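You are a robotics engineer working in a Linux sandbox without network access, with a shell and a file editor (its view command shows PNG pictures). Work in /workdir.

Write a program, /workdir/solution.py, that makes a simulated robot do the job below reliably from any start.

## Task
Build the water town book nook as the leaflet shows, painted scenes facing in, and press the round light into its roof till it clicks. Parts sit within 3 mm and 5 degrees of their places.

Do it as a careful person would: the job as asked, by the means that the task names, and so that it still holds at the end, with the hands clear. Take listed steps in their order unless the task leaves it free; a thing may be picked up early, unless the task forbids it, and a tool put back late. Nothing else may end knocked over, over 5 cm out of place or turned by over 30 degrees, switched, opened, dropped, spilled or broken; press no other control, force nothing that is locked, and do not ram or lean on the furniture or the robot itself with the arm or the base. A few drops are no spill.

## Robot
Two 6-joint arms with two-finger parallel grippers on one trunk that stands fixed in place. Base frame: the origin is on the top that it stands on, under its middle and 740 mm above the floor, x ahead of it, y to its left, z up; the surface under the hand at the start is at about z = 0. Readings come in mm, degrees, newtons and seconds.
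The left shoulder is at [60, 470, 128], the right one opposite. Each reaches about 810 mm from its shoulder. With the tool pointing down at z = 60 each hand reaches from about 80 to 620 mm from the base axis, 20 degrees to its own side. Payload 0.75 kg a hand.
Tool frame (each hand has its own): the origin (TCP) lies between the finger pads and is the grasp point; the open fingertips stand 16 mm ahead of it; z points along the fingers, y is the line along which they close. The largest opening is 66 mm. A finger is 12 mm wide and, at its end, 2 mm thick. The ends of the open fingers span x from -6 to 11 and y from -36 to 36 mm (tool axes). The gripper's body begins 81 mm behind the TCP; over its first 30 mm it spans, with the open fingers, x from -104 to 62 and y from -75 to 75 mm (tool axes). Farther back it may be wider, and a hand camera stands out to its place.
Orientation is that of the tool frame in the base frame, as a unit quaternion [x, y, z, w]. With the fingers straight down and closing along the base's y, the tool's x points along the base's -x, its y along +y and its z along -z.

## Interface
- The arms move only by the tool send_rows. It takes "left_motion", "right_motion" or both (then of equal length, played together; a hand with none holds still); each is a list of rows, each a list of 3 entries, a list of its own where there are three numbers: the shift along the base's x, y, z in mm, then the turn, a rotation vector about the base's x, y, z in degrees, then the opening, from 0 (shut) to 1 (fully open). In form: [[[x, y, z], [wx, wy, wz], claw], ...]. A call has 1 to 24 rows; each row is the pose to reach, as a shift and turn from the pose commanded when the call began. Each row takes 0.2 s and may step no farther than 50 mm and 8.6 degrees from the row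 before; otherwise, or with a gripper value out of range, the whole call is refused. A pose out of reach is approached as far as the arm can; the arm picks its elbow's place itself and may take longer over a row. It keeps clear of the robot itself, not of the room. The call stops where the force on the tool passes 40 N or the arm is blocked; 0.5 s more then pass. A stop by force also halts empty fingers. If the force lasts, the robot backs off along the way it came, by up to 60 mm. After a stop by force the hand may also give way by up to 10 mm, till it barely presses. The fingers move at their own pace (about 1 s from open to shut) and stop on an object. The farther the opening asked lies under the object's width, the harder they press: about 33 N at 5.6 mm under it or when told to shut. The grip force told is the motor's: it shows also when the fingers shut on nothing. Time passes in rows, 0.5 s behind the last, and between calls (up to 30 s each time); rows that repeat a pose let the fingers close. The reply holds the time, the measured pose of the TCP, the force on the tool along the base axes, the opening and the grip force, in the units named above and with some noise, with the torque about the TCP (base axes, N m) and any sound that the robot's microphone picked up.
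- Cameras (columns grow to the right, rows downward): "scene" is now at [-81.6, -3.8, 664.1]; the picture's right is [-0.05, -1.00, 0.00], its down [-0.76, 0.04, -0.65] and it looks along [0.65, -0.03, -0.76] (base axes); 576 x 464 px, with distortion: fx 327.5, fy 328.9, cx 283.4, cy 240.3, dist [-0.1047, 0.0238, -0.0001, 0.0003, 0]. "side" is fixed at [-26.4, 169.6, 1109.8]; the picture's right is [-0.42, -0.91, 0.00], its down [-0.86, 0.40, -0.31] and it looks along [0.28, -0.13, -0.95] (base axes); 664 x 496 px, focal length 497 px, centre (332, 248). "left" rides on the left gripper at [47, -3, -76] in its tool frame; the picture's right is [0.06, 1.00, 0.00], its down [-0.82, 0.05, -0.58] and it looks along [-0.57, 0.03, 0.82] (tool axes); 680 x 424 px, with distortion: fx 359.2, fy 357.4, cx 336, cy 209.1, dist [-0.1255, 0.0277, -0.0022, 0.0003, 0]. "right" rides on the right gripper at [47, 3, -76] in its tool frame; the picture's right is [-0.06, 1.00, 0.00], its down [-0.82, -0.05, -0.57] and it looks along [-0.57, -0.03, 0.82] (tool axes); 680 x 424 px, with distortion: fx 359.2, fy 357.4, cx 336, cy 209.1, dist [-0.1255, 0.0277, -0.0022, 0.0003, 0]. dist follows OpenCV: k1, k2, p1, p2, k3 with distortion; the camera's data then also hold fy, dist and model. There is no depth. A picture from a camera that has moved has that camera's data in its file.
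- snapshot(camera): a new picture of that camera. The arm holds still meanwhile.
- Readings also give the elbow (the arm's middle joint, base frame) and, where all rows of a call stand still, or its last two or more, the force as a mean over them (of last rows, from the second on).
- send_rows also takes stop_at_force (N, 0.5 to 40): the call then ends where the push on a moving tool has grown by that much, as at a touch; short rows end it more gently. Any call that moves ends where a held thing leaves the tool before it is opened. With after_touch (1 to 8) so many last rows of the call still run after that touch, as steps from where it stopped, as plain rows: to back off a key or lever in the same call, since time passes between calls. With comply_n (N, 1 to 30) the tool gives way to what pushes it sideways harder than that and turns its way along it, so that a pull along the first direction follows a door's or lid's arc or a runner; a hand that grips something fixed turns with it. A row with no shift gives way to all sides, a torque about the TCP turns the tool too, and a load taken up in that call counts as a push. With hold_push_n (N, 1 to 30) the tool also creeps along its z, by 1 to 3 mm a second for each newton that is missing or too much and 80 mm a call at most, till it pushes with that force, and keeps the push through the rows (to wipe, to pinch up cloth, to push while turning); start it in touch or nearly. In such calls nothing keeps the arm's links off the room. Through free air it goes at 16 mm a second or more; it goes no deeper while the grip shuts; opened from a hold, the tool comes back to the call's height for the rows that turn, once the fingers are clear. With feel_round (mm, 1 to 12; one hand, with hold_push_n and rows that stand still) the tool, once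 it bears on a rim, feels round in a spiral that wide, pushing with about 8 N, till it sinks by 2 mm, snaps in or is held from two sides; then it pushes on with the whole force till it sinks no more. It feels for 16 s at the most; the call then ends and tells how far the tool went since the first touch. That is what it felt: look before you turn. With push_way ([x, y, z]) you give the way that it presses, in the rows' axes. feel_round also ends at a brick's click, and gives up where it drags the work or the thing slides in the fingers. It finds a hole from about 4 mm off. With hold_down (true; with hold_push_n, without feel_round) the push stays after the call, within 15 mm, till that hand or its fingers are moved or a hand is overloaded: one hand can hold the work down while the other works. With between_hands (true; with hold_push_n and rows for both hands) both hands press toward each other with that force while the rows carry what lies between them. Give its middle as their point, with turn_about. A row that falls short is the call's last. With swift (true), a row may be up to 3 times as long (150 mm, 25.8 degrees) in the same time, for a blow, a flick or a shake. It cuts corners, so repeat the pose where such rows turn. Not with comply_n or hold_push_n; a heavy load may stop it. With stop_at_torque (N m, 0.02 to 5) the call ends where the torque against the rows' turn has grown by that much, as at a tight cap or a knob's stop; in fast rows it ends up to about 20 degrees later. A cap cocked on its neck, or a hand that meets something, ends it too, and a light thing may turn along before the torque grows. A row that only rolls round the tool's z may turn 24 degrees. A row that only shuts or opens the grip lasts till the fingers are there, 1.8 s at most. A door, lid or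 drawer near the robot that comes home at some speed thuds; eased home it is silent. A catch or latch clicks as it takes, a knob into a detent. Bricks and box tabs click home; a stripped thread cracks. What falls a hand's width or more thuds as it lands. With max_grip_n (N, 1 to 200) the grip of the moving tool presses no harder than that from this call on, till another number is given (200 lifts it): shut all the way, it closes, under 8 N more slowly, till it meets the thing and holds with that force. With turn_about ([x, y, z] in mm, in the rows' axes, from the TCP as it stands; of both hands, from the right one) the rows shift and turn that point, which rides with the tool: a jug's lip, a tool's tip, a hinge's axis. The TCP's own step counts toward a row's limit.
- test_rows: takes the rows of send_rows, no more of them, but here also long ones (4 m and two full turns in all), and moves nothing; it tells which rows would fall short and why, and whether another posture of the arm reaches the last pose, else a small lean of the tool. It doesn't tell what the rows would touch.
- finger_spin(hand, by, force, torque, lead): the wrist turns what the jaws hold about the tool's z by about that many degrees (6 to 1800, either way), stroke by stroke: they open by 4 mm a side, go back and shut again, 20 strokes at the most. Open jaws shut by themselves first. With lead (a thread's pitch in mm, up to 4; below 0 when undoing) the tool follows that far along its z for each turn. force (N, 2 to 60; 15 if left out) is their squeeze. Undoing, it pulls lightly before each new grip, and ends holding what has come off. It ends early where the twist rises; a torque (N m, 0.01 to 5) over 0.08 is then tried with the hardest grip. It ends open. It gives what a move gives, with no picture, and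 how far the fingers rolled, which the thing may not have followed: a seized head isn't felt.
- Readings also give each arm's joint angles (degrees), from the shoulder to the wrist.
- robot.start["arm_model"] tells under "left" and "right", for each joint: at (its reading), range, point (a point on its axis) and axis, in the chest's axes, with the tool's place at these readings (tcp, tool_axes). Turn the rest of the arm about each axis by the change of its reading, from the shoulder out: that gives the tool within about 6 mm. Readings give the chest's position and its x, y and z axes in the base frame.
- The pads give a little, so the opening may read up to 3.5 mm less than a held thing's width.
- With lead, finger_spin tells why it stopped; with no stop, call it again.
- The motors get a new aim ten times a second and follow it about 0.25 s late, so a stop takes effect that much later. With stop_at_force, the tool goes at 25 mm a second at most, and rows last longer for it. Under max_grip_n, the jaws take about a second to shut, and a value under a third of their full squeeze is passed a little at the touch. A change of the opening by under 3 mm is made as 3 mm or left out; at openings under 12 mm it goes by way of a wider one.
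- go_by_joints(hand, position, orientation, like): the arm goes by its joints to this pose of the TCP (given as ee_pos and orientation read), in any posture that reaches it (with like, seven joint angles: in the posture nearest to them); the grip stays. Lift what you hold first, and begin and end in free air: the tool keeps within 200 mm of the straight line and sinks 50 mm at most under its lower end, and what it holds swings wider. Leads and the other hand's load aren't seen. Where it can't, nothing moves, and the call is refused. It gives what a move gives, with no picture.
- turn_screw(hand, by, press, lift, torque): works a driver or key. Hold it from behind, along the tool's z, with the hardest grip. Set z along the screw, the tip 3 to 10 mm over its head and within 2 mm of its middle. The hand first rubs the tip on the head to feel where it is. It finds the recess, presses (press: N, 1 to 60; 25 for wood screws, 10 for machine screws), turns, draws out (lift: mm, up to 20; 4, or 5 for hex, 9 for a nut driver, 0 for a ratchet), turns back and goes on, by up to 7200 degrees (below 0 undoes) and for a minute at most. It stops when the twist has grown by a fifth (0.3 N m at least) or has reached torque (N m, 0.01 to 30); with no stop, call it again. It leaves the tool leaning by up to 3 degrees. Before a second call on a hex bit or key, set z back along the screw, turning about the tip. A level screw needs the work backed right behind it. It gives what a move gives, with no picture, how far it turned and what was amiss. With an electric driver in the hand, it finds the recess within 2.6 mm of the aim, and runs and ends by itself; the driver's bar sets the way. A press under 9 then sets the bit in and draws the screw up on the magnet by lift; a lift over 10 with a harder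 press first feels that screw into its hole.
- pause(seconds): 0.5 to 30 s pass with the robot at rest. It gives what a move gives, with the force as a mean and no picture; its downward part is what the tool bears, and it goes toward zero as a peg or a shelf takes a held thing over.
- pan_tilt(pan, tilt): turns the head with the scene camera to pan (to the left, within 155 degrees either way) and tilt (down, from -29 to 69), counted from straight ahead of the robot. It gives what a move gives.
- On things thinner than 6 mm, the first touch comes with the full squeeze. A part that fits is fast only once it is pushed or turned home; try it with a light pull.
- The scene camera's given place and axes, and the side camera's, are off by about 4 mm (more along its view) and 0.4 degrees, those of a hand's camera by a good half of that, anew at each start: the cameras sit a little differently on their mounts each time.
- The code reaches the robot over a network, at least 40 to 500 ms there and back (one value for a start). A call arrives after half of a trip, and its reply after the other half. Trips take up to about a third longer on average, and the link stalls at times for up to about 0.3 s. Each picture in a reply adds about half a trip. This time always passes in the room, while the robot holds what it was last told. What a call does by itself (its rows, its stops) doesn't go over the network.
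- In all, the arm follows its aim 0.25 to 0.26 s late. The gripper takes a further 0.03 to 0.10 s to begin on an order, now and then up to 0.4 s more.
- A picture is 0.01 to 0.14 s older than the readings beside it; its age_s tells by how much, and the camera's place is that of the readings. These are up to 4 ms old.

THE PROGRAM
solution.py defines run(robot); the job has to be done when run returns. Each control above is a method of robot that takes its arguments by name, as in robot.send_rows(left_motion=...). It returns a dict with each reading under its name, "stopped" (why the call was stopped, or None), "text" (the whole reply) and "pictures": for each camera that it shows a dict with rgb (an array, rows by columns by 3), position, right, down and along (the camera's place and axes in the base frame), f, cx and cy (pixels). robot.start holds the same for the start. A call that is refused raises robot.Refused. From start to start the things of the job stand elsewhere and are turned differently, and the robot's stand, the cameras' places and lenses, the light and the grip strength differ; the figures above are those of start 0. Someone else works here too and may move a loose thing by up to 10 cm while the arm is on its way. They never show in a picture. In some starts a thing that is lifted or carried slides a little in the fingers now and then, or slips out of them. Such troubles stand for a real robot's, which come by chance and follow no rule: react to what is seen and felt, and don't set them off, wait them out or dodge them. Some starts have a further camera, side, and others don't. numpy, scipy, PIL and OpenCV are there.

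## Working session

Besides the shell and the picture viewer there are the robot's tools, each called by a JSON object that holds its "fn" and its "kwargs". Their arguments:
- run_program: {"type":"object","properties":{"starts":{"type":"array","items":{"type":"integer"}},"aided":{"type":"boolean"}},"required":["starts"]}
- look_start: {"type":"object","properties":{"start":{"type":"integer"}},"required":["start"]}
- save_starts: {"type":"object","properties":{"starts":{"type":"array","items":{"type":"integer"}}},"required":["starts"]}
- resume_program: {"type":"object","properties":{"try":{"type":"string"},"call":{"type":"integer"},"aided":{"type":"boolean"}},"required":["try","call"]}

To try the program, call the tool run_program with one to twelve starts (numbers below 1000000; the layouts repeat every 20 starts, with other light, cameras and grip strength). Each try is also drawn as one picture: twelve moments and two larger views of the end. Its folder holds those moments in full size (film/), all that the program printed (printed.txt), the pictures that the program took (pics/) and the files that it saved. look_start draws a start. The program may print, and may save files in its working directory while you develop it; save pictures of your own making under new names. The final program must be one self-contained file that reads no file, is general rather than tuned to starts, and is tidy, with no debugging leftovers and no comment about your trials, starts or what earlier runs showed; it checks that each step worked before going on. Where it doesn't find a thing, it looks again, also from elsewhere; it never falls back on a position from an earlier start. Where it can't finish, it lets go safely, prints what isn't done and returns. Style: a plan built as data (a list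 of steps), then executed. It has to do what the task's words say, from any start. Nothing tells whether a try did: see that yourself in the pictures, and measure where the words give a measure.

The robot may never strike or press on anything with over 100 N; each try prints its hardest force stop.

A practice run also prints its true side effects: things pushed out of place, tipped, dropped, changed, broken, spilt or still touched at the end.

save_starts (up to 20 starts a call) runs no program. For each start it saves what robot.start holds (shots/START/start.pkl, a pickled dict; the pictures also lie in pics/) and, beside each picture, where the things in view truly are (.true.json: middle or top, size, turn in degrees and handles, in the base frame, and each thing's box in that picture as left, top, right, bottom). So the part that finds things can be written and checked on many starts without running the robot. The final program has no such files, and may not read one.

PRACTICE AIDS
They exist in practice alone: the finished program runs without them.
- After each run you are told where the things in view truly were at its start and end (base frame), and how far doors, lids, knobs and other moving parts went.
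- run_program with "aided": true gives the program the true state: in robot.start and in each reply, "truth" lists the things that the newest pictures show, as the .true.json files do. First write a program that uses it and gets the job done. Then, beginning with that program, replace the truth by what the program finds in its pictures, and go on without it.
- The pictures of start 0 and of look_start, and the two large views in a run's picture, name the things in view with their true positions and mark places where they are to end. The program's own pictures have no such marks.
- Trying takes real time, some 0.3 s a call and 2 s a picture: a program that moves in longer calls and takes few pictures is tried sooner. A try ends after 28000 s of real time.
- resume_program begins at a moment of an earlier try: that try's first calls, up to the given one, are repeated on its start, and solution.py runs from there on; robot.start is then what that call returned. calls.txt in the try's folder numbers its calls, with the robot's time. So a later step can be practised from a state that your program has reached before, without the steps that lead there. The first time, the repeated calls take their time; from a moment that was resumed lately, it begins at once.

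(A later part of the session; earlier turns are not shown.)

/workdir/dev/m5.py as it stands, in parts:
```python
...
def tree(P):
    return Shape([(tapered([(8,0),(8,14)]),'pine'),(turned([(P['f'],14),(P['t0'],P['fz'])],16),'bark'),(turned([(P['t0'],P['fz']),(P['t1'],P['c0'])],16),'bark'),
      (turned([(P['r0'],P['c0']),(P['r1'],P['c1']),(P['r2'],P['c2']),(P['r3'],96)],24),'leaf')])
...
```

```bash
cd /workdir
grep -v "steer\|open \|REPLY send_rows {'sound" runs/009_start19/trace.txt | cut -c1-200 | sed -n 1,200p | grep -v "  advance\|   take\|let_go\|  insert" | cut -c6-175
```

```text
 144.3 found 19 views; missing []
 144.3   read_roll
 190.7   locate o1 None 0.62 [ 2.4  1.7 -0.1] [ 0.9 -2.9 -1.2]
 190.7   locate o2 None 0.56 [-3.3 -1.7 -0. ] [-1.6  3.1  0.6]
 190.7   roll o3 0.8
 201.6 move tree left cost 4.3 lean 50 final
 207.9 TROUBLE in locate the tree is not where it was
 207.9   recover
 207.9   find_again
 228.8 found 3 views; missing []
 228.8   read_roll
 243.7   locate o4 None 0.62 [1.9 0.8 0.8] [ 2.  -2.2  9.3]
 243.7   locate o5 None 0.62 [-3.8 -0.2 -0.1] [-0.1  2.5  1.6]
 243.7   roll o6 -0.1
 253.3 move tree left cost 3.8 lean 50 final
 259.8 TROUBLE in locate the tree is not where it was
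 259.8   recover
 259.8   find_again
 273.9 found 3 views; missing []
 273.9   read_roll
 295.2   locate o7 None 0.56 [ 0.7 -0.5  0.5] [-1.1  0.4  0.7]
 295.2   locate o8 None 0.57 [-0.1  0.9 -0.4] [ 0.5 -1.2  0. ]
 295.2   roll o9 1.1
 304.8 move tree left cost 4.1 lean 50 final
 311.2 TROUBLE in locate the tree is not where it was
 311.2   recover
 311.2   find_again
 324.4 found 3 views; missing []
 324.4   read_roll
 347.3   locate o10 None 0.55 [0.7 0.2 3.3] [ 1.7 -0.6 -0.5]
 347.3   locate o11 None 0.57 [-1.2  0.2 -2.8] [ 0.3 -0.7 -0.7]
 347.3   roll o12 -3.0
 357.8 move tree left cost 4.1 lean 50 final
 364.4 TROUBLE in locate the tree is not where it was
 364.4   recover
 364.4 FAILED tree
 370.1 move pagoda left cost 2.9 lean 30 final
 379.9   locate o13 None 0.82 [ 0.7  0.4 -3.9] [ 0.  -0.6  0.1]
 383.0   locate o14 None 0.76 [-0.   0.1  0.1] [ 0.2 -0.2  0. ]
 424.4   helper doubts [0.47 0.76 1.49] 70
 425.6   study o15 [0.68 0.88] tip off [-1.3  0.4 32.8] [ 0.2  0.7 -0.5] slip [ 1.8 -0.9 -2.7] [-0.9 -0.1  0. ] ERR [0.3 0.3 0.8] -0 cam [0.5, 1.2]
 434.0   study o16 [0.63 0.88] tip off [-1.1  0.7 15.4] [ 0.2  0.4 -0.4] slip [-0.8  0.2  0.2] [-0.   0.1  0.2] ERR [0.3 0.6 0.4] -0 cam [0.5, 1.4]
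 447.2     bear 8 moved [ 0.   0.2 -0.2] [-0.4 -0.   0. ] [ 0.2  0.1 -0.4] F [ 4.7 -6.7 10.5] w 22.9 
 449.3     bear 16 moved [-0.5  0.5 -0.1] [-0.5  0.2 -0.2] [-0.1 -0.  -0.1] F [  9.2 -12.5  16.6] w 22.9 
 451.3     bear 24 moved [-0.2  0.9  0.1] [-0.6 -0.2 -0.5] [-0.2 -0.1 -0.3] F [ 4.  -6.8 22.6] w 22.9 
 453.4     bear 0 moved [ 0.8  0.1 -0.2] [-0.  -1.1  0.3] [ 0.1 -0.1 -0.6] F [ 1.   1.4 -0.9] w 22.9 
 458.6   study o17 [0.65 0.86] tip off [-0.1 -0.2  0.8] [-0.5  0.1  0.4] slip [ 1.7 -0.2  0. ] [-0.2  0.6 -0.9] ERR [1.  0.2 0.8] -1 cam [0.3, 1.5]
 458.6 CHECK pagoda True [ 0.2 -0.1  0.8] [-0.1 -0.5  0.4]
 476.6 move bridge right cost 2.0 lean 0 final
 481.6   locate o18 None 0.93 [1.9 0.4 0.5] [-0.1 -1.3  0.4]
 484.7   locate o19 None 0.93 [ 0.1 -0.2 -0.2] [-0.2 -0.   0. ]
 506.1   helper doubts [0.44 0.5  0.57] 30
 507.3   study o20 [0.76 0.75] tip off [ 0.6 -1.1 27.8] [-0.1  0.2 -0.2] slip [-0.2 -1.   0.9] [-0.6  0.1  0.1] ERR [ 0.7 -0.1 -0.2] -0 cam [0.6, 0.3]
 511.6   study o21 [0.71 0.75] tip off [ 0.2 -0.8 18.6] [-0.1  0.3 -0.1] slip [-0.6  0.7  0.1] [-0.4 -0.  -0.2] ERR [ 0.3 -0.8  0.6] -0 cam [0.6, 0.3]
 524.4     bear 8 moved [-0.2  0.6 -0.4] [-0.2  0.3  0.4] [ 0.1 -0.4 -0.2] F [ 3.2  5.6 12.9] w 19.2 
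 526.4     bear 16 moved [-0.1 -0.  -0. ] [ 0.1  0.  -0. ] [-0.1 -0.1 -0.1] F [ 3.2  5.2 19.7] w 19.2 
 528.5     bear 24 moved [ 0.2  0.3 -0.1] [ 0.  -0.2  0.1] [ 0.  -0.3  0. ] F [-0.6 -0.5 24. ] w 19.2 
 530.5     bear 0 moved [ 0.2 -0.1  0.1] [ 0.1 -0.2 -0.1] [0.  0.  0.2] F [4.6 7.6 3.9] w 19.2 
 535.7   study o22 [0.84 0.78] tip off [-0.1 -0.   0.1] [ 0.1 -0.   0. ] slip [ 0.2  1.2 -0. ] [ 1.6 -1.1  0.1] ERR [ 0.9 -0.   0.1] 0 cam [0.8, 0.1]
 535.7 CHECK bridge True [0.1 0.  0.1] [-0.1  0.   0. ]
 548.2 move boat left cost 2.4 lean 10 final
 552.9   locate o23 None 0.68 [-0.9  0.4 -0.6] [-0.9 -0.2  0.2]
 555.9   locate o24 None 0.67 [-0.3  0.1  0.2] [ 0.3  0.3 -0.1]
 582.2   helper doubts [0.47 0.5  0.54] 50
 583.3   study o25 [0.55 0.79] tip off [ 2.  -0.4 30.7] [-0.  -0.1  0.2] slip [-0.6  0.4 -0.3] [ 0.1  0.1 -0.4] ERR [-0.  -0.4 -0.8] 0 cam [1.7, 1.8]
 591.5   study o26 [0.48 0.77] tip off [-0.4  1.1 15.1] [ 2.4 -0.3 -0.2] slip [-1.4 -0.1 -0.9] [ 2.  -0.   0.6] ERR [ 0.5  0.3 -0.4] -0 cam [1.6, 1.7]
 600.5     bear 8 moved [-0.4 -0.1 -1.4] [-0.6 -0.1  1.3] [-0.1  0.   0.2] F [ 1.5 -5.4 11.8] w 16.9 
 602.6     bear 16 moved [-0.2  0.1  0. ] [-0.1 -0.1 -0. ] [-0.  -0.1 -0. ] F [-1.4  2.4 16.3] w 16.9 
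 604.6     bear 24 moved [ 0.1  0.1 -0.1] [-0.  -0.2  0.1] [-0.1  0.1  0.2] F [ 4.  -9.1 26.1] w 16.8 
 606.7     bear 0 moved [0.2 0.  0.1] [ 0.2 -0.1 -0.1] [-0.1 -0.   0.2] F [-0.1 -1.5  0. ] w 16.9 
 611.7   study o27 [0.54 0.77] tip off [-0.2  0.  -0.8] [-0.5 -0.1 -0.5] slip [ 0.2  0.2 -0.5] [0.6 1.4 0.1] ERR [-0.3  0.2 -1.3] -0 cam [1.4, 1.6]
 611.7 CHECK boat True [-0.2  0.  -0.8] [-0.5 -0.1 -0.5]
 627.6 move lamp left cost 2.4 lean 20 final
 632.5   locate o28 None 0.76 [ 1.  -0.4 -0.1] [-0.2  0.3  0.3]
 635.5   locate o29 None 0.77 [-0.2 -0.1  0.3] [-0.   0.1  0.1]
 660.1   helper doubts [0.34 0.39 0.42] 70
 661.3   study o30 [0.72 0.85] tip off [-0.6  3.2 29.9] [0.  0.1 0.3] slip [ 0.2  0.8 -0.6] [ 0.2 -0.  -0.4] ERR [-0.5  0.2 -0.1] 0 cam [1.7, 2.3]
 666.9   study o31 [0.72 0.85] tip off [-0.2  0.  17.7] [ 0.1  0.3 -0.3] slip [-1.1 -0.9 -0.2] [-0.   0.1  0.2] ERR [-1.  -0.1 -0.3] -0 cam [1.9, 2.7]
 673.7     bear 8 moved [-0.3 -0.2 -0.8] [ 0.3 -0.4  0.7] [ 0.  -0.2  0.1] F [ 3.8 -9.3 11.9] w 12.8 
 675.8     bear 16 moved [-0.3  0.1  0.1] [ 0.2 -0.3 -0.2] [-0.  -0.2 -0.1] F [ 3.1 -7.3 17.1] w 12.8 
 677.8     bear 24 moved [-0.7  2.3 -0.2] [ 2.  -0.4 -0.5] [ 0.1  0.2 -0.1] F [  4.8 -11.3  26.7] w 12.8 
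 679.9     bear 0 moved [0.5 0.1 0.2] [ 0.4  0.2 -0.4] [-0.2 -0.3 -0.1] F [ 2.7 -3.5  2.9] w 12.8 
 685.5   study o32 [0.68 0.83] tip off [-0.3  0.  -0. ] [0.2 0.  0. ] slip [ 2.3 -0.  -0.3] [-0.2  0.8 -0.3] ERR [-0.3 -0.1 -0. ] 0 cam [1.2, 2.2]
 685.5 CHECK lamp True [-0.  -0.3 -0. ] [-0.   0.2  0. ]
 700.3 move sky left cost 3.4 lean 40 final
 705.4   locate o33 None 0.88 [-0.6 -1.4 -0.8] [ 0.1  0.1 -0.1]
 708.5   locate o34 None 0.9 [0.3 1.2 0.7] [ 0.2 -0.1 -0.1]
 735.9   helper doubts [0.53 0.85 1.44] 70
 737.0   study o35 [0.66 0.84] tip off [10.7  0.8 31.1] [-0.2 -0.3 -0.1] slip [-0.5 -0.4 -0.5] [-0.3 -0.3  0.1] ERR [-0.7  0.1  0.1] -0 cam [1.2, 1.0]
 754.9   study o36 [0.59 0.83] tip off [ 0.7  1.5 17.8] [ 0.3 -0.7  0.2] slip [-0.6 -0.8  0.1] [-0.1  0.2 -0.1] ERR [-0.3  0.1 -0.2] -1 cam [1.2, 1.3]
 771.8   study o37 [0.59 0.84] tip off [-1.9 -0.4 16.5] [0.8 0.4 0.1] slip [-0.9 -0.5  0.2] [ 0.  -0.  -0.2] ERR [-0.3 -0.6  0.5] 0 cam [1.5, 1.0]
 783.3     bear 8 moved [-1.2  3.6 -0.8] [ 2.  -0.4 -0.6] [ 0.2  0.6 -0.2] F [ 6.2 -7.2  9.3] w 3.8 
 785.4     bear 16 moved [-3.5  1.  -0.4] [ 0.5 -3.1  0.1] [0.3 0.3 0.2] F [ 5.8 -7.  14.4] w 4.1 
 787.4     bear 24 moved [-2.5  0.5  0.2] [ 0.1 -2.  -0.3] [0.3 0.1 0.1] F [  7.9 -13.6  21.8] w 4.2 
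 789.5     bear 0 moved [2.7 1.2 0.5] [ 0.4  2.2 -0.9] [-0.3  0.1 -0.1] F [ 3.7 -3.8 -2.4] w 4.0 
 795.1   study o38 [0.57 0.82] tip off [ 0.1  0.4 -0.4] [-0.2 -0.1 -0.1] slip [ 5.2 -5.4 -1.1] [-1.5 -0.1  0.3] ERR [ 0.   0.7 -0.4] -0 cam [1.1, 1.1]
 795.1 CHECK sky True [ 0.1  0.3 -0.4] [-0.2 -0.1 -0.1]
 809.4 move green wall left cost 2.7 lean 20 final
 812.0   locate o39 None 0.89 [-1.1 -3.1 -0.4] [-0.4  0.2 -0. ]
 815.1   locate o40 None 0.87 [-0.9  1.2  0.3] [0.4 0.3 0. ]
 839.8   helper doubts [0.48 0.72 3.98] 70
 841.0   study o41 [0.83 0.67] tip off [-8.7  7.4 29.5] [-0.3 -0.1  0.2] slip [ 0.2  0.7 -0.7] [-0.1  0.1  0.1] ERR [ 0.1  0.9 -0.5] 0 cam [0.9, 1.7]
 850.8   study o42 [0.79 0.58] tip off [ 0.5  2.1 16. ] [ 0.3 -0.2 -0.1] slip [-0.4 -0.3 -0.2] [-0.3 -0.1  0.1] ERR [ 1.2  0.7 -0. ] -0 cam [0.9, 2.1]
 862.9     bear 8 moved [ 0.   0.2 -0.2] [0.4 0.8 0.1] [ 0.2 -0.1 -0.1] F [-0.7  1.5 12.1] w 4.4 
 865.0     bear 16 moved [ 0.8  0.5 -0.1] [-0.2  0.7  0.2] [ 0.1 -0.2  0.1] F [ 2.  -1.5 20.5] w 4.4 
 867.0     bear 24 moved [0.2 1.6 0.1] [ 0.1  1.5 -0.1] [ 0.  -0.1  0.1] F [ 3.8 -8.7 31.6] w 4.4 
 869.0     bear 0 moved [ 0.7 -0.6 -0. ] [-0.  0.  0.] [ 0.2 -0.3 -0.1] F [-0.5  3.2 -0.1] w 4.4 
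 874.2   study o43 [0.77 0.51] tip off [ 1.1  2.7 -0.8] [ 0.6 -0.5 -0.2] slip [ 0.6  1.1 -0.2] [ 0.  -0.8  0.1] ERR [ 0.4  1.8 -0.8] -0 cam [0.7, 1.4]
 874.2 CHECK green wall True [ 2.7 -1.1 -0.8] [-0.5 -0.6 -0.2]
 886.8 move red wall right cost 2.3 lean 10 final
 888.9 TROUBLE in locate the red wall is not where it was
 888.9   recover
 888.9   find_again
 905.2 found 3 views; missing []
 915.7 move red wall right cost 2.3 lean 10 final
 917.8 TROUBLE in locate the red wall is not where it was
 917.8   recover
 917.8   find_again
 931.0 found 3 views; missing []
 940.6 move red wall right cost 2.3 lean 10 final
 942.7   locate o44 None 0.88 [ 1.7 -1.7 -0.1] [-0.7 -0.4  0.1]
 945.7   locate o45 None 0.61 [ 0.4  3.  -1.5] [ 0.8 -0.2  0. ]
 969.0   helper doubts [0.48 0.98 1.81] 47
 970.1   study o46 [0.66 0.61] tip off [ -8.6 -12.   28.9] [-1.   0.  -0.6] slip [-0.  -0.2 -0.4] [0.9 0.1 0.1] ERR [ 0.4 -1.6 -0.1] 0 cam [0.4, 0.8]
 977.4   study o47 [0.63 0.62] tip off [-0.5 -0.8 19.3] [0.  0.4 0.3] slip [ 0.2  0.4 -0.1] [-0.1  0.2 -0.1] ERR [-0.  -1.8 -0.7] 0 cam [0.4, 0.6]
 990.0   study o48 [0.6  0.58] tip off [ 0.3 -0.9 19.9] [ 0. -0.  0.] slip [ 0.4  0.2 -0.1] [-0.  -0.4 -0.1] ERR [ 0.2 -1.9 -0.1] 0 cam [0.7, 0.7]
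1007.5   study o49 [0.6  0.55] tip off [ 0.4 -1.1 16.5] [-0.2 -0.2 -0.3] slip [ 0.3  0.9 -0.2] [ 0.  -0.5 -0.1] ERR [ 0.1 -1.8 -0.5] -0 cam [0.6, 0.6]
1021.7 TROUBLE in insert the red wall does not go in
1021.7   recover
1030.1   helper doubts [0.44 0.67 1.76] 32
1031.3   study o50 [0.56 0.64] tip off [-8.  -8.6 28.3] [-0.4 -0.2  0. ] slip [ 0.5  0.5 -0.3] [ 0.  -0.1 -0.1] ERR [-0.3 -1.  -0.7] 0 cam [0.6, 0.9]
1037.0   study o51 [0.56 0.7 ] tip off [ 0.2 -0.6 18. ] [ 0.  -0.2 -0.3] slip [-0.2  0.1 -0.2] [ 0.   0.1 -0.2] ERR [ 0.  -1.6  0. ] -0 cam [0.2, 0.7]
1046.0     bear 8 moved [-0.8 -0.5 -0.7] [ 1.5 -0.5  0.4] [-0.  -0.2 -0.1] F [ 0.3 -1.  12.1] w 4.6 
1048.0     bear 16 moved [ 0.5  0.3 -0.1] [ 0.1 -0.3  0.1] [-0.2 -0.2  0. ] F [ 1.3  1.4 21.3] w 4.6 
1050.1     bear 24 moved [ 0.5 -1.2  0. ] [ 0.1 -1.2 -0. ] [ 0.  -0.2 -0. ] F [ 1.7  0.7 25.7] w 4.6 
1052.1     bear 0 moved [1.1 2.3 0. ] [-0.2  1.3  0. ] [-0.3 -0.4  0.1] F [2.2 2.4 3.7] w 4.6 
1057.3   study o52 [0.56 0.69] tip off [0.3 0.5 0.3] [ 0.3 -0.   0.3] slip [ 0.6 -1.2  0.6] [-0.5 -0.2  0.1] ERR [ 0.3 -0.   0.3] 0 cam [0.4, 0.7]
1057.3 CHECK red wall True [-0.5  0.3  0.3] [0.  0.3 0.3]
1067.2 move gate left cost 2.7 lean 20 final
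1072.1   locate o53 None 0.83 [ 0.2  1.  -0.4] [ 0.7 -0.2  0.2]
1075.1   locate o54 None 0.73 [-0.3 -1.8 -0.3] [-0.6  0.  -0.1]
1106.7   helper doubts [0.58 1.54 6.18] 70
1107.8   study o55 [0.55 0.41] tip off [-12.4  -1.9  33.8] [-0.7 -0.3 -0.9] slip [ 1.5  0.6 -1.7] [-0.1 -0.2  0.2] ERR [-1.8  1.2  2.8] -1 cam [1.2, 1.5]
1107.8 TROUBLE in insert the cameras do not make out the held gate
1107.8   recover
1118.4   helper doubts [0.53 0.94 2.05] 70
1119.5   study o56 [0.65 0.55] tip off [-7.8  2.  31.4] [ 0.3 -0.4  0.1] slip [ 0.2  0.7 -0.8] [-0.4  0.3  0.1] ERR [-0.3  0.6  0.4] 0 cam [0.7, 1.5]
1137.5   study o57 [0.65 0.58] tip off [-1.5  1.5 18.2] [0.9 0.8 0. ] slip [-0.1 -0.6 -0.4] [ 0.3 -0.1 -0.1] ERR [-0.4  0.2  0.2] 0 cam [0.5, 1.6]
1150.8     bear 8 moved [-0.6 -2.2 -0.6] [-0.7 -0.4  0.9] [ 0.1 -0.4 -0. ] F [ 2.9 -6.9 10.2] w 4.1 
1152.9     bear 16 moved [-1.4  0.  -0.3] [ 0.3 -1.2  0.2] [ 0.1 -0.1  0.1] F [ 2.1 -7.6 18.8] w 4.2 
1154.9     bear 24 moved [-0.9  0.2  0.2] [ 0.1 -0.9 -0.2] [-0.  -0.  -0.1] F [  4.5 -10.1  25.4] w 4.2 
1157.0     bear 0 moved [ 1.5 -0.8 -0. ] [-0.2  0.9  0.1] [-0.3 -0.2 -0.1] F [ 0.8 -1.9 -0.7] w 4.2 
```

```bash
cd /workdir; cat > dev/tr.sh <<'E'
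#!/bin/bash
# tr.sh run fromclock toclock [steer]  : filtered trace
awk -v a=$2 -v b=$3 '$2>=a && $2<=b' /workdir/runs/$1/trace.txt | if [ -z "$4" ]; then grep -v "steer\|open \|  advance\|   take\|let_go\|  insert\|helper doubts"; else cat; fi | sed 's/  */ /g; s/\[ /[/g; s/ \]/]/g' | cut -c1-170
E
chmod +x dev/tr.sh; dev/tr.sh 009_start19 1160 2000; echo; dev/tr.sh 009_start19 1545 2000 s | grep "steer\|REPLY" | tail -8
```

```text
 578 1162.2 study o58 [0.7 0.61] tip off [-1.1 -1.4 0.3] [-0.3 0.3 -0.] slip [0.4 0.1 -0.2] [0.4 0.1 -0.1] ERR [-0.7 -1. 0.3] -0 cam [0.5, 2.0]
 578 1162.2 CHECK gate True [-1.1 -1.4 0.3] [-0.3 0.3 -0.]
 581 1177.5 move beam right cost 2.7 lean 10 final
 583 1183.0 locate o59 None 0.68 [-0.8 0.5 -0.5] [-2. -0.5 0.2]
 586 1186.0 locate o60 None 0.74 [0.1 0.3 -0.7] [1.7 -0.1 -0.2]
 600 1215.3 study o61 [0.69 0.51] tip off [0.9 -0.3 27.3] [-0.2 0.1 -0.1] slip [0.3 -0.3 -0.5] [-0. 0.3 -0.1] ERR [0. 0.1 -0.] -0 cam [1.2, 0.8]
 606 1220.9 study o62 [0.67 0.54] tip off [-0.4 0.4 13.3] [-0.6 0.3 -0.1] slip [-0.3 -1. 0.6] [0.2 0.1 -0.1] ERR [-0.5 -0.4 0.2] -0 cam [1.3, 0.9]
 614 1232.6 bear 8 moved [-0.1 -0.4 -0.2] [-0.4 -0.1 0.1] [-0. 0.2 0.1] F [2.8 5.7 14.2] w 6.8 
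 615 1234.7 bear 16 moved [0. -2.1 -0.] [-2. 0.1 -0.3] [0.3 -0.3 0.2] F [-3.5 -4.6 14.3] w 6.8 
 616 1236.7 bear 24 moved [-0.1 -3.3 -0.2] [-3.2 -0. -0.2] [0.4 -0.4 0.2] F [2.4 4. 26.8] w 6.8 
 617 1238.7 bear 0 moved [0.4 -0.2 0.1] [-0.2 0.4 -0.1] [-0.1 0.1 -0.] F [-1.6 0. -0.6] w 6.8 
 622 1243.9 study o63 [0.71 0.53] tip off [0.1 -0.1 -0.] [-0.7 0.3 0.1] slip [0.2 0. 0.5] [-0.1 -0. 0.3] ERR [-0.2 -0.1 -0.] 0 cam [1.2, 0.5]
 622 1243.9 CHECK beam True [-0.1 -0.5 -0.] [-0.7 0.3 0.1]
 626 1258.5 move roof right cost 3.6 lean 10 final
 628 1262.9 locate o64 None 0.78 [-1.6 -0.2 -1.2] [0.1 0.2 0.2]
 631 1265.9 locate o65 None 0.76 [0. 0.2 0.1] [0.1 0. 0.]
 643 1293.4 study o66 [0.83 0.65] tip off [2.2 1.6 26.8] [-0. -0.2 0.1] slip [0.1 0.7 -0.] [0. -0.1 0.] ERR [-0.1 -1.1 0.2] 0 cam [1.4, 0.6]
 649 1299.1 study o67 [0.83 0.72] tip off [0.2 -0.8 12.4] [0.1 -0.3 0.3] slip [-0.8 -1. 0.6] [0.1 -0.2 -0.1] ERR [-0.7 -0.8 -0.2] 0 cam [1.3, 0.5]
 664 1315.9 study o68 [0.83 0.73] tip off [1. -0.9 13.7] [-0.8 -0.2 0.3] slip [-0.3 -1.1 0.4] [-0.5 -0.9 -0.2] ERR [-0.9 -0.6 0.2] 0 cam [1.8, 0.7]
 677 1330.3 study o69 [0.84 0.7] tip off [-0.3 -2. 11.5] [-1.6 -0.1 -0.1] slip [-0.4 -1.6 0.4] [-1. -0.8 -0.3] ERR [-0.7 -0.7 0.1] -0 cam [1.7, 0.6]
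 685 1341.2 TROUBLE in insert the roof does not go in
 685 1341.2 recover
 692 1350.2 study o70 [0.84 0.75] tip off [0.4 0.5 19.8] [-1.5 0.9 -0.1] slip [-0.6 -1.5 0.2] [-0.6 -1.2 -0.2] ERR [-0.7 -0. -0.1] -0 cam [1.6, 0.8]
 697 1354.4 study o71 [0.84 0.72] tip off [0.2 -0.3 13.3] [0.1 0.1 -0.1] slip [-1. -1.2 0.7] [0.1 -0.2 -0.1] ERR [-0.7 -0.1 -0.1] -0 cam [1.7, 0.7]
 709 1367.8 study o72 [0.84 0.72] tip off [-0.5 -0.3 12.2] [-0.5 -0.1 0.1] slip [-0.8 -1.2 0.7] [-0.1 -0.6 -0.1] ERR [-0.5 -0. 0.8] 0 cam [1.5, 0.7]
 720 1379.8 study o73 [0.83 0.73] tip off [0. -0.1 12.2] [-1.1 0.4 -0.] slip [-0.7 -0.9 0.6] [-0. -1. -0.2] ERR [-0.8 -0.6 0.7] -0 cam [1.7, 0.8]
 726 1387.9 TROUBLE in insert the roof does not go in
 726 1387.9 recover
 733 1397.0 study o74 [0.85 0.88] tip off [1.8 0.2 19.9] [-0.5 0.5 -0.1] slip [-1.1 -1.2 0.6] [0. -0.2 -0.1] ERR [-0. -0.4 0.8] -0 cam [1.7, 1.1]
 738 1401.2 study o75 [0.84 0.82] tip off [0.6 -0.1 12.] [0.4 0.3 0.] slip [-0.7 -1.2 0.8] [0.1 -0.1 -0.2] ERR [-0.5 -0.6 0.5] 0 cam [1.9, 0.9]
 751 1416.1 study o76 [0.86 0.8] tip off [0.9 -0.5 13.7] [-0.3 -0.6 -0.2] slip [-0.8 -1.5 0.7] [-1.1 0.6 -0.2] ERR [-0.4 -1. 0.2] -0 cam [1.7, 0.6]
 765 1431.9 study o77 [0.85 0.81] tip off [0.1 0.2 11.8] [0.4 -1.4 -0.7] slip [-1. -1.2 1.] [-0. 1.2 0.1] ERR [-0.1 -0.6 0.2] 0 cam [1.6, 0.9]
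 774 1444.1 TROUBLE in insert the roof does not go in
 774 1444.1 recover
 781 1454.1 study o78 [0.83 0.78] tip off [0.2 2.6 19.7] [-0.1 -0.7 -0.2] slip [-1. -1.2 0.8] [-0.3 0.9 0.3] ERR [-0.8 0.3 0.3] -0 cam [0.6, 0.9]
 786 1458.5 study o79 [0.83 0.79] tip off [-0.2 -0.4 12.7] [-0.2 0. 0.2] slip [-0.6 -0.2 0.3] [0. -0.1 0.] ERR [-1. 0.5 0.1] 0 cam [1.0, 0.7]
 803 1478.3 study o80 [0.82 0.84] tip off [0.6 -1.4 9.5] [0.6 -0.4 -0.2] slip [-0.7 -0.4 0.7] [0. 0.7 0.2] ERR [-0.6 -0.3 -0.] -0 cam [0.9, 0.6]
 811 1489.8 bear 8 moved [-0.3 -0.2 -1.5] [-0.7 0.1 1.4] [-0.1 0.1 -0.] F [2.5 2.6 5.9] w 49.4 
 812 1491.9 bear 16 moved [-0.2 0. -0.3] [-0.3 -0.3 0.3] [-0.3 0.3 -0.1] F [2.4 4.3 15.] w 49.4 
 813 1493.9 bear 24 moved [-0.4 -1.3 -0.1] [-1. 0.8 -0.1] [-0.2 -0.1 -0.2] F [0.2 1.1 19.] w 49.4 
 814 1495.9 bear 0 moved [1.3 0.5 0.6] [1.3 0.1 -0.4] [-0.2 0.3 -0.1] F [-0.1 -0.1 -2.4] w 49.4 
 819 1501.1 study o81 [0.82 0.82] tip off [0.6 -1.4 -1.7] [0.1 -0.1 0.1] slip [-0.5 -1.2 -0.6] [-0.6 -0.4 -0.3] ERR [-0.5 -1.2 -0.2] 0 cam [1.1, 0.6]
 819 1501.1 CHECK roof True [-0.6 1.4 -1.7] [-0.1 0.1 0.1]
 822 1516.5 move light left cost 3.3 lean 30 final
 825 1523.9 locate o82 None 0.94 [-0.5 -0.4 1.4] [-0.6 0. 0.3]
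 828 1527.0 locate o83 None 0.97 [-0. 0.1 -0.] [-0.1 0. 0.]
 839 1550.5 study o84 [0.84 0.85] tip off [-1.4 -0.6 31.4] [0.1 -0.8 0.5] slip [-0.1 -0.6 0.3] [-0.5 -0.1 -0.3] ERR [-0.1 -0.9 -0.] -33 cam [1.3, 1.5]
 846 1557.4 study o85 [0.81 0.87] tip off [0.5 0.1 17.6] [2.2 -0.4 0.7] slip [-0.7 0.1 -1.] [0.1 0. -0.1] ERR [-0. -0.7 -0.8] -33 cam [1.2, 1.5]
 855 1570.1 bear 8 moved [-0.8 1.8 -0.7] [1.8 0.7 -0.2] [-0.1 0.3 -0.2] F [2.5 -2.7 9.3] w 38.5 
 855 1572.1 REPLY send_rows {'heard': 'snap'}
 856 1572.1 bear 16 moved [-1.9 1.3 -0.7] [2. -0.3 -0.4] [0.1 0.6 -0.5] F [0.8 -1.1 14.2] w 38.5 
 857 1574.2 bear 24 moved [-0.5 2.2 0.1] [1.4 1.2 -0.9] [-0.1 0.4 -0.3] F [3. -6.9 24.1] w 38.6 
 858 1576.2 bear 0 moved [0.3 0.3 0.4] [-0.1 0.5 -0.4] [0.1 -0.1 -0.1] F [1. -3.5 1.5] w 38.6 
 863 1581.4 study o86 [0.94 0.85] tip off [0.2 -0.1 0.7] [-0.2 -0.7 1.5] slip [2.7 5.1 -0.8] [0.7 -0.4 -0.] ERR [-0.1 0.5 -0.1] -32 cam [1.2, 1.4]
 863 1581.4 CHECK light True [-0.1 0.2 0.7] [0.6 0.4 1.5]

 848 1560.6 steer l [-0.9 0.2 7.4] [-1.1 0.8 -0.9] -> [0.8 0.1 0.8] [-0.4 1.2 -0.1] F [4. -11.6 2.4] 
 849 1561.8 steer l [0.8 0.1 0.8] [-0.4 1.2 -0.1] -> [0.5 -0.4 0.3] [-0.2 1.2 -0.5] F [2.8 -9. 1.2] 
 850 1563.1 steer l [0.5 -0.4 0.3] [-0.2 1.2 -0.5] -> [0.5 -0.4 0.] [-0.2 1.2 -0.5] F [2.8 -7.2 0.] 
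 851 1564.3 steer l [0.5 -0.4 -7.] [-0.2 1.2 -0.5] -> [0.1 0.8 -5.3] [0.1 1.3 -0.6] F [3.4 -9.5 3.9] 
 852 1565.6 steer l [0.1 0.8 -5.3] [0.1 1.3 -0.6] -> [-0.1 0.7 2.] [-0.1 1.2 -0.5] F [5. -10.7 3.4] 
 853 1566.8 steer l [-0.1 0.7 -7.] [-0.1 1.2 -0.5] -> [0. 0.7 -1.9] [0.1 1.5 -0.3] F [3.4 -10.6 4.7] 
 854 1568.0 steer l [0. 0.7 -1.9] [0.1 1.5 -0.3] -> [-0.7 -0.6 -2.1] [-0.1 1.6 -0.6] F [3.7 -11.5 4.6] 
 855 1572.1 REPLY send_rows {'heard': 'snap'}
```

View /workdir/runs/009_start19/film.png

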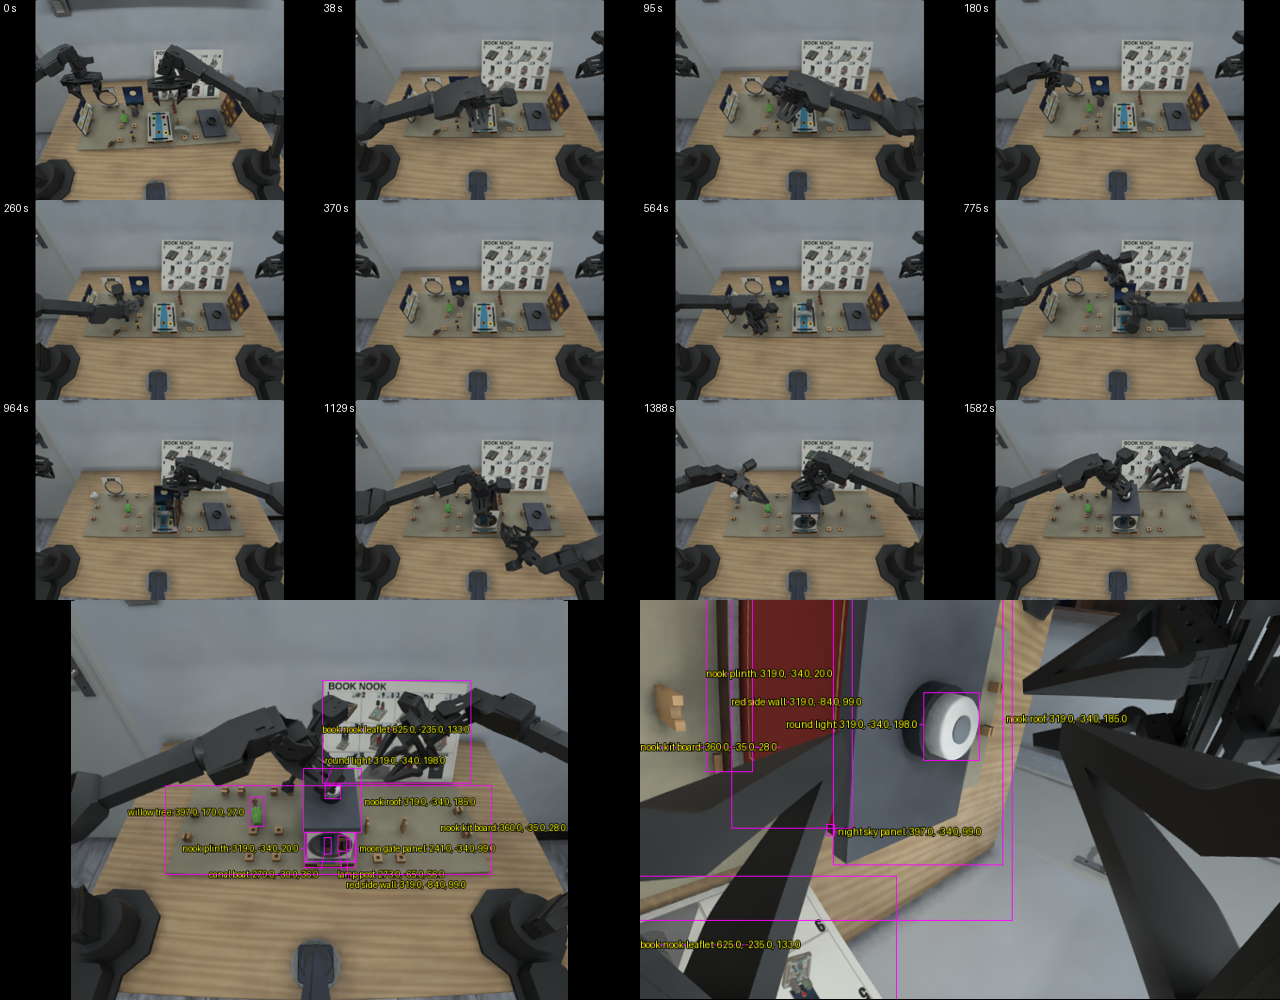

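```bash
cd /workdir; dev/tr.sh 009_start1 0 330 | head -60; dev/tr.sh 009_start1 225 290 s | tail -22; dev/tr.sh 009_start1 330 1000 | grep -v "no hand\|recover" | head -60
```

```text
 63 189.3 found 21 views; missing []
 63 189.3 read_roll
 69 213.9 locate o1 None 0.55 [-2.6 -0.2 -0.5] [0.4 1.9 4.7]
 69 213.9 locate o2 None 0.48 [0.7 0.2 1.3] [0.2 -0.4 1.]
 69 213.9 roll o3 20.4
 71 223.3 move tree left cost 6.1 lean 100 [374. 201. 27.]
 74 236.6 locate o4 None 0.74 [0.1 -0.1 -0.6] [-0.6 1. -7.]
 77 239.6 locate o5 None 0.64 [-0.5 0.4 0.4] [0.2 -0.4 5.3]
 85 252.8 lay_down
 92 274.2 read_roll
 99 299.6 locate o6 None 0.64 [5.7 -1.8 -1.] [-3. -2.5 -4.2]
 99 299.6 locate o7 None 0.62 [-5. 3.7 -1.4] [1.9 2.9 -0.9]
 99 299.6 roll o8 -1.0
 101 307.5 move tree left cost 4.2 lean 50 final
 104 318.1 locate o9 None 0.67 [-5.8 1. 3.2] [1.7 3.6 -0.3]
 107 321.1 locate o10 None 0.62 [0.4 -0.2 0.4] [-0.1 -0.3 -4.3]
 74 236.6 locate o4 None 0.74 [0.1 -0.1 -0.6] [-0.6 1. -7.]
 77 239.6 locate o5 None 0.64 [-0.5 0.4 0.4] [0.2 -0.4 5.3]
 78 242.0 steer l [-0.9 -2.5 -13.6] [2. -4.7 -0.4] -> [3.4 -3.7 7.3] [-0.1 -0.8 -0.1] F [14.1 0.1 -2.2] 
 79 243.6 steer l [3.4 -3.7 7.3] [-0.1 -0.8 -0.1] -> [2.7 0.3 3.] [-0.1 -0.3 0.1] F [2.8 0.3 -3.9] 
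 80 245.1 steer l [3.2 -0.9 -4.9] [-0.1 -0.3 0.1] -> [-2.4 -0.5 -4.4] [-0.2 1.6 -0.1] F [15.1 0.7 -2.1] 
 81 246.5 steer l [-2.4 -0.5 -4.4] [-0.2 1.6 -0.1] -> [-0.4 1.2 -0.8] [0. 1.5 -0.3] F [13.9 -0.2 -1.4] 
 82 247.7 steer l [-0.4 1.2 -0.8] [0. 1.5 -0.3] -> [-0.1 -0.5 -0.6] [-0.5 1.4 -0.3] F [10.6 0.4 -1.6] 
 83 249.3 open l 0 -> 34.1
 85 252.8 lay_down
 88 266.0 steer l [1. -1.2 -19.4] [-0.1 0.1 -0.2] -> [-0.4 0.7 0.5] [0.1 -0.1 0.3] F [1.1 -0.4 2.6] 
 89 267.6 steer l [-0.4 0.7 -7.] [0.1 -0.1 0.3] -> [-0.3 0.4 -3.7] [0.1 0.1 -0.1] F [0.5 1.6 9.9] 
 90 269.1 steer l [-0.3 0.4 -3.7] [0.1 0.1 -0.1] -> [-0.3 0.5 -3.7] [0.1 0.1 -0.1] F [-2.3 1.9 16.5] 
 90 269.1 let_go
 91 271.5 open l 59 -> 59.0
 92 274.2 advance
 92 274.2 take
 92 274.2 read_roll
 120 350.1 study o11 [0.33 0.8] tip off [2.9 1.3 26.7] [0.3 -2.6 1.9] slip [2.1 0.3 1.9] [-0.7 -2.5 0.5] ERR [-3.3 1. 0.6] -4 cam [1.2, 1.5]
 120 350.1 TROUBLE in insert the cameras do not make out the held tree
 126 357.3 study o12 [0.39 0.77] tip off [6.3 -0. 26.7] [-0.2 -3.8 -3.6] slip [0.1 0.7 1.7] [-0.4 -4. 0.4] ERR [-0.8 0.2 1.6] -10 cam [1.8, 2.0]
 126 357.3 roll o13 11.2
 136 368.3 study o14 [0.41 0.8] tip off [-1.8 2. 14.] [-1.5 -1.1 -5.7] slip [1.5 -0.6 -1.2] [0.3 -1.6 0.5] ERR [-1.7 0.3 0.] -4 cam [1.2, 2.0]
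 136 368.3 roll o15 -0.8
 145 381.9 bear 8 moved [1.6 -0.2 -0.5] [-0.8 0.8 1.4] [0.3 -0.1 -0.2] F [4.3 -5.4 18.2] w 34.1 
 146 383.9 bear 16 moved [-0.6 1.9 -4.] [3.3 2.2 2.3] [-0.1 0.3 -0.6] F [5.2 -6.3 23.6] w 34.1 
 146 386.0 REPLY send_rows {'stopped': 'stopped in row 6 (left hand): the held thing left the tool; the commanded pose is now the measured one', 'stopped in row 6 (left h
 147 386.0 TROUBLE in bear the left arm stopped: stopped in row 6 (left hand): the held thing left the tool; the commanded pose is now the measured one
 150 390.7 find_again
 204 553.1 found 15 views; missing ['tree']
 204 553.1 TROUBLE in find_again the tree is not to be found
 204 553.1 FAILED tree
 206 564.5 FAILED pagoda
 206 564.5 FAILED bridge
 206 564.5 FAILED boat
 206 564.5 FAILED lamp
 206 564.5 move sky left cost 3.4 lean 40 final
 208 599.5 TROUBLE in locate the sky is not where it was
 208 599.5 find_again
 214 613.0 found 3 views; missing []
 216 621.6 move sky left cost 3.3 lean 40 final
 218 626.7 TROUBLE in locate the sky is not where it was
 218 626.7 find_again
 224 638.1 found 3 views; missing []
 226 648.0 move sky left cost 3.3 lean 40 final
 228 653.1 TROUBLE in locate the sky is not where it was
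 228 653.1 find_again
 235 668.7 found 3 views; missing []
 237 676.9 move sky left cost 3.4 lean 40 final
 239 682.0 TROUBLE in locate the sky is not where it was
 239 682.0 FAILED sky
 240 687.3 move green wall left cost 2.7 lean 20 final
 242 690.0 locate o16 None 0.88 [-1. -0.5 1.4] [0.2 0.2 -0.1]
 245 693.0 locate o17 None 0.58 [1.6 2. 0.8] [0.4 -0.6 0.]
 255 713.5 study o18 [0.54 0.69] tip off [-6. 10.8 28.2] [0.4 -0.5 0.2] slip [-1. 0.6 1.4] [-0.1 -0.6 -0.1] ERR [0.3 0.3 0.2] 0 cam [0.8, 2.2]
 266 726.1 study o19 [0.58 0.65] tip off [-0.4 2.2 18.4] [0.1 0.4 0.1] slip [-0.6 0.1 -0.5] [0.1 -0. -0.1] ERR [0.2 1. -0.6] 0 cam [1.0, 1.9]
 281 743.5 study o20 [0.57 0.68] tip off [0.2 -1.4 17.] [0.1 -0.4 -0.] slip [-0.7 -0.2 -0.7] [0.1 -0.3 -0.1] ERR [0.6 0.5 -0.] -0 cam [0.6, 1.8]
 290 756.3 bear 8 moved [0.9 1.3 -0.1] [-0.5 1.1 0.3] [-0.2 -0.1 -0.2] F [0.2 -1. 10.3] w 4.6 
 291 758.4 bear 16 moved [0.3 2.4 -0.1] [0. 1.8 0.1] [-0.2 -0.1 -0.1] F [-0.1 3.4 16.8] w 4.6 
 292 760.4 bear 24 moved [-3.8 4.4 -12.8] [5.5 0.9 11.7] [-1.2 0.9 0.2] F [4. -8.8 18.8] w 4.8 
 293 762.4 bear 0 moved [0. -2.1 -0.] [0. -1.2 -0.1] [0.4 -0. 0.1] F [0.4 1.9 -2.5] w 4.6 
 298 767.6 study o21 [0.3 0.65] tip off [-0.3 2.7 -17.2] [-0. 0.1 0.] slip [-3. -1.7 -4.1] [0.1 1.4 -0.4] ERR [0.9 2.7 -17.2] 0 cam [0.6, 1.8]
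 298 767.6 CHECK green wall False [2.7 0.3 -17.2] [0.1 0. 0.]
 300 777.8 move red wall right cost 2.3 lean 10 final
 302 779.9 TROUBLE in locate the red wall is not where it was
 302 779.9 find_again
 310 796.0 found 3 views; missing []
 312 806.6 move red wall right cost 2.3 lean 10 final
 314 808.7 TROUBLE in locate the red wall is not where it was
 314 808.7 find_again
 320 821.2 found 3 views; missing []
 322 831.4 move red wall right cost 2.3 lean 10 final
 324 833.5 TROUBLE in locate the red wall is not where it was
 324 833.5 find_again
 331 847.5 found 3 views; missing []
 333 855.0 move red wall right cost 2.3 lean 10 final
 335 857.1 TROUBLE in locate the red wall is not where it was
 335 857.1 FAILED red wall
```

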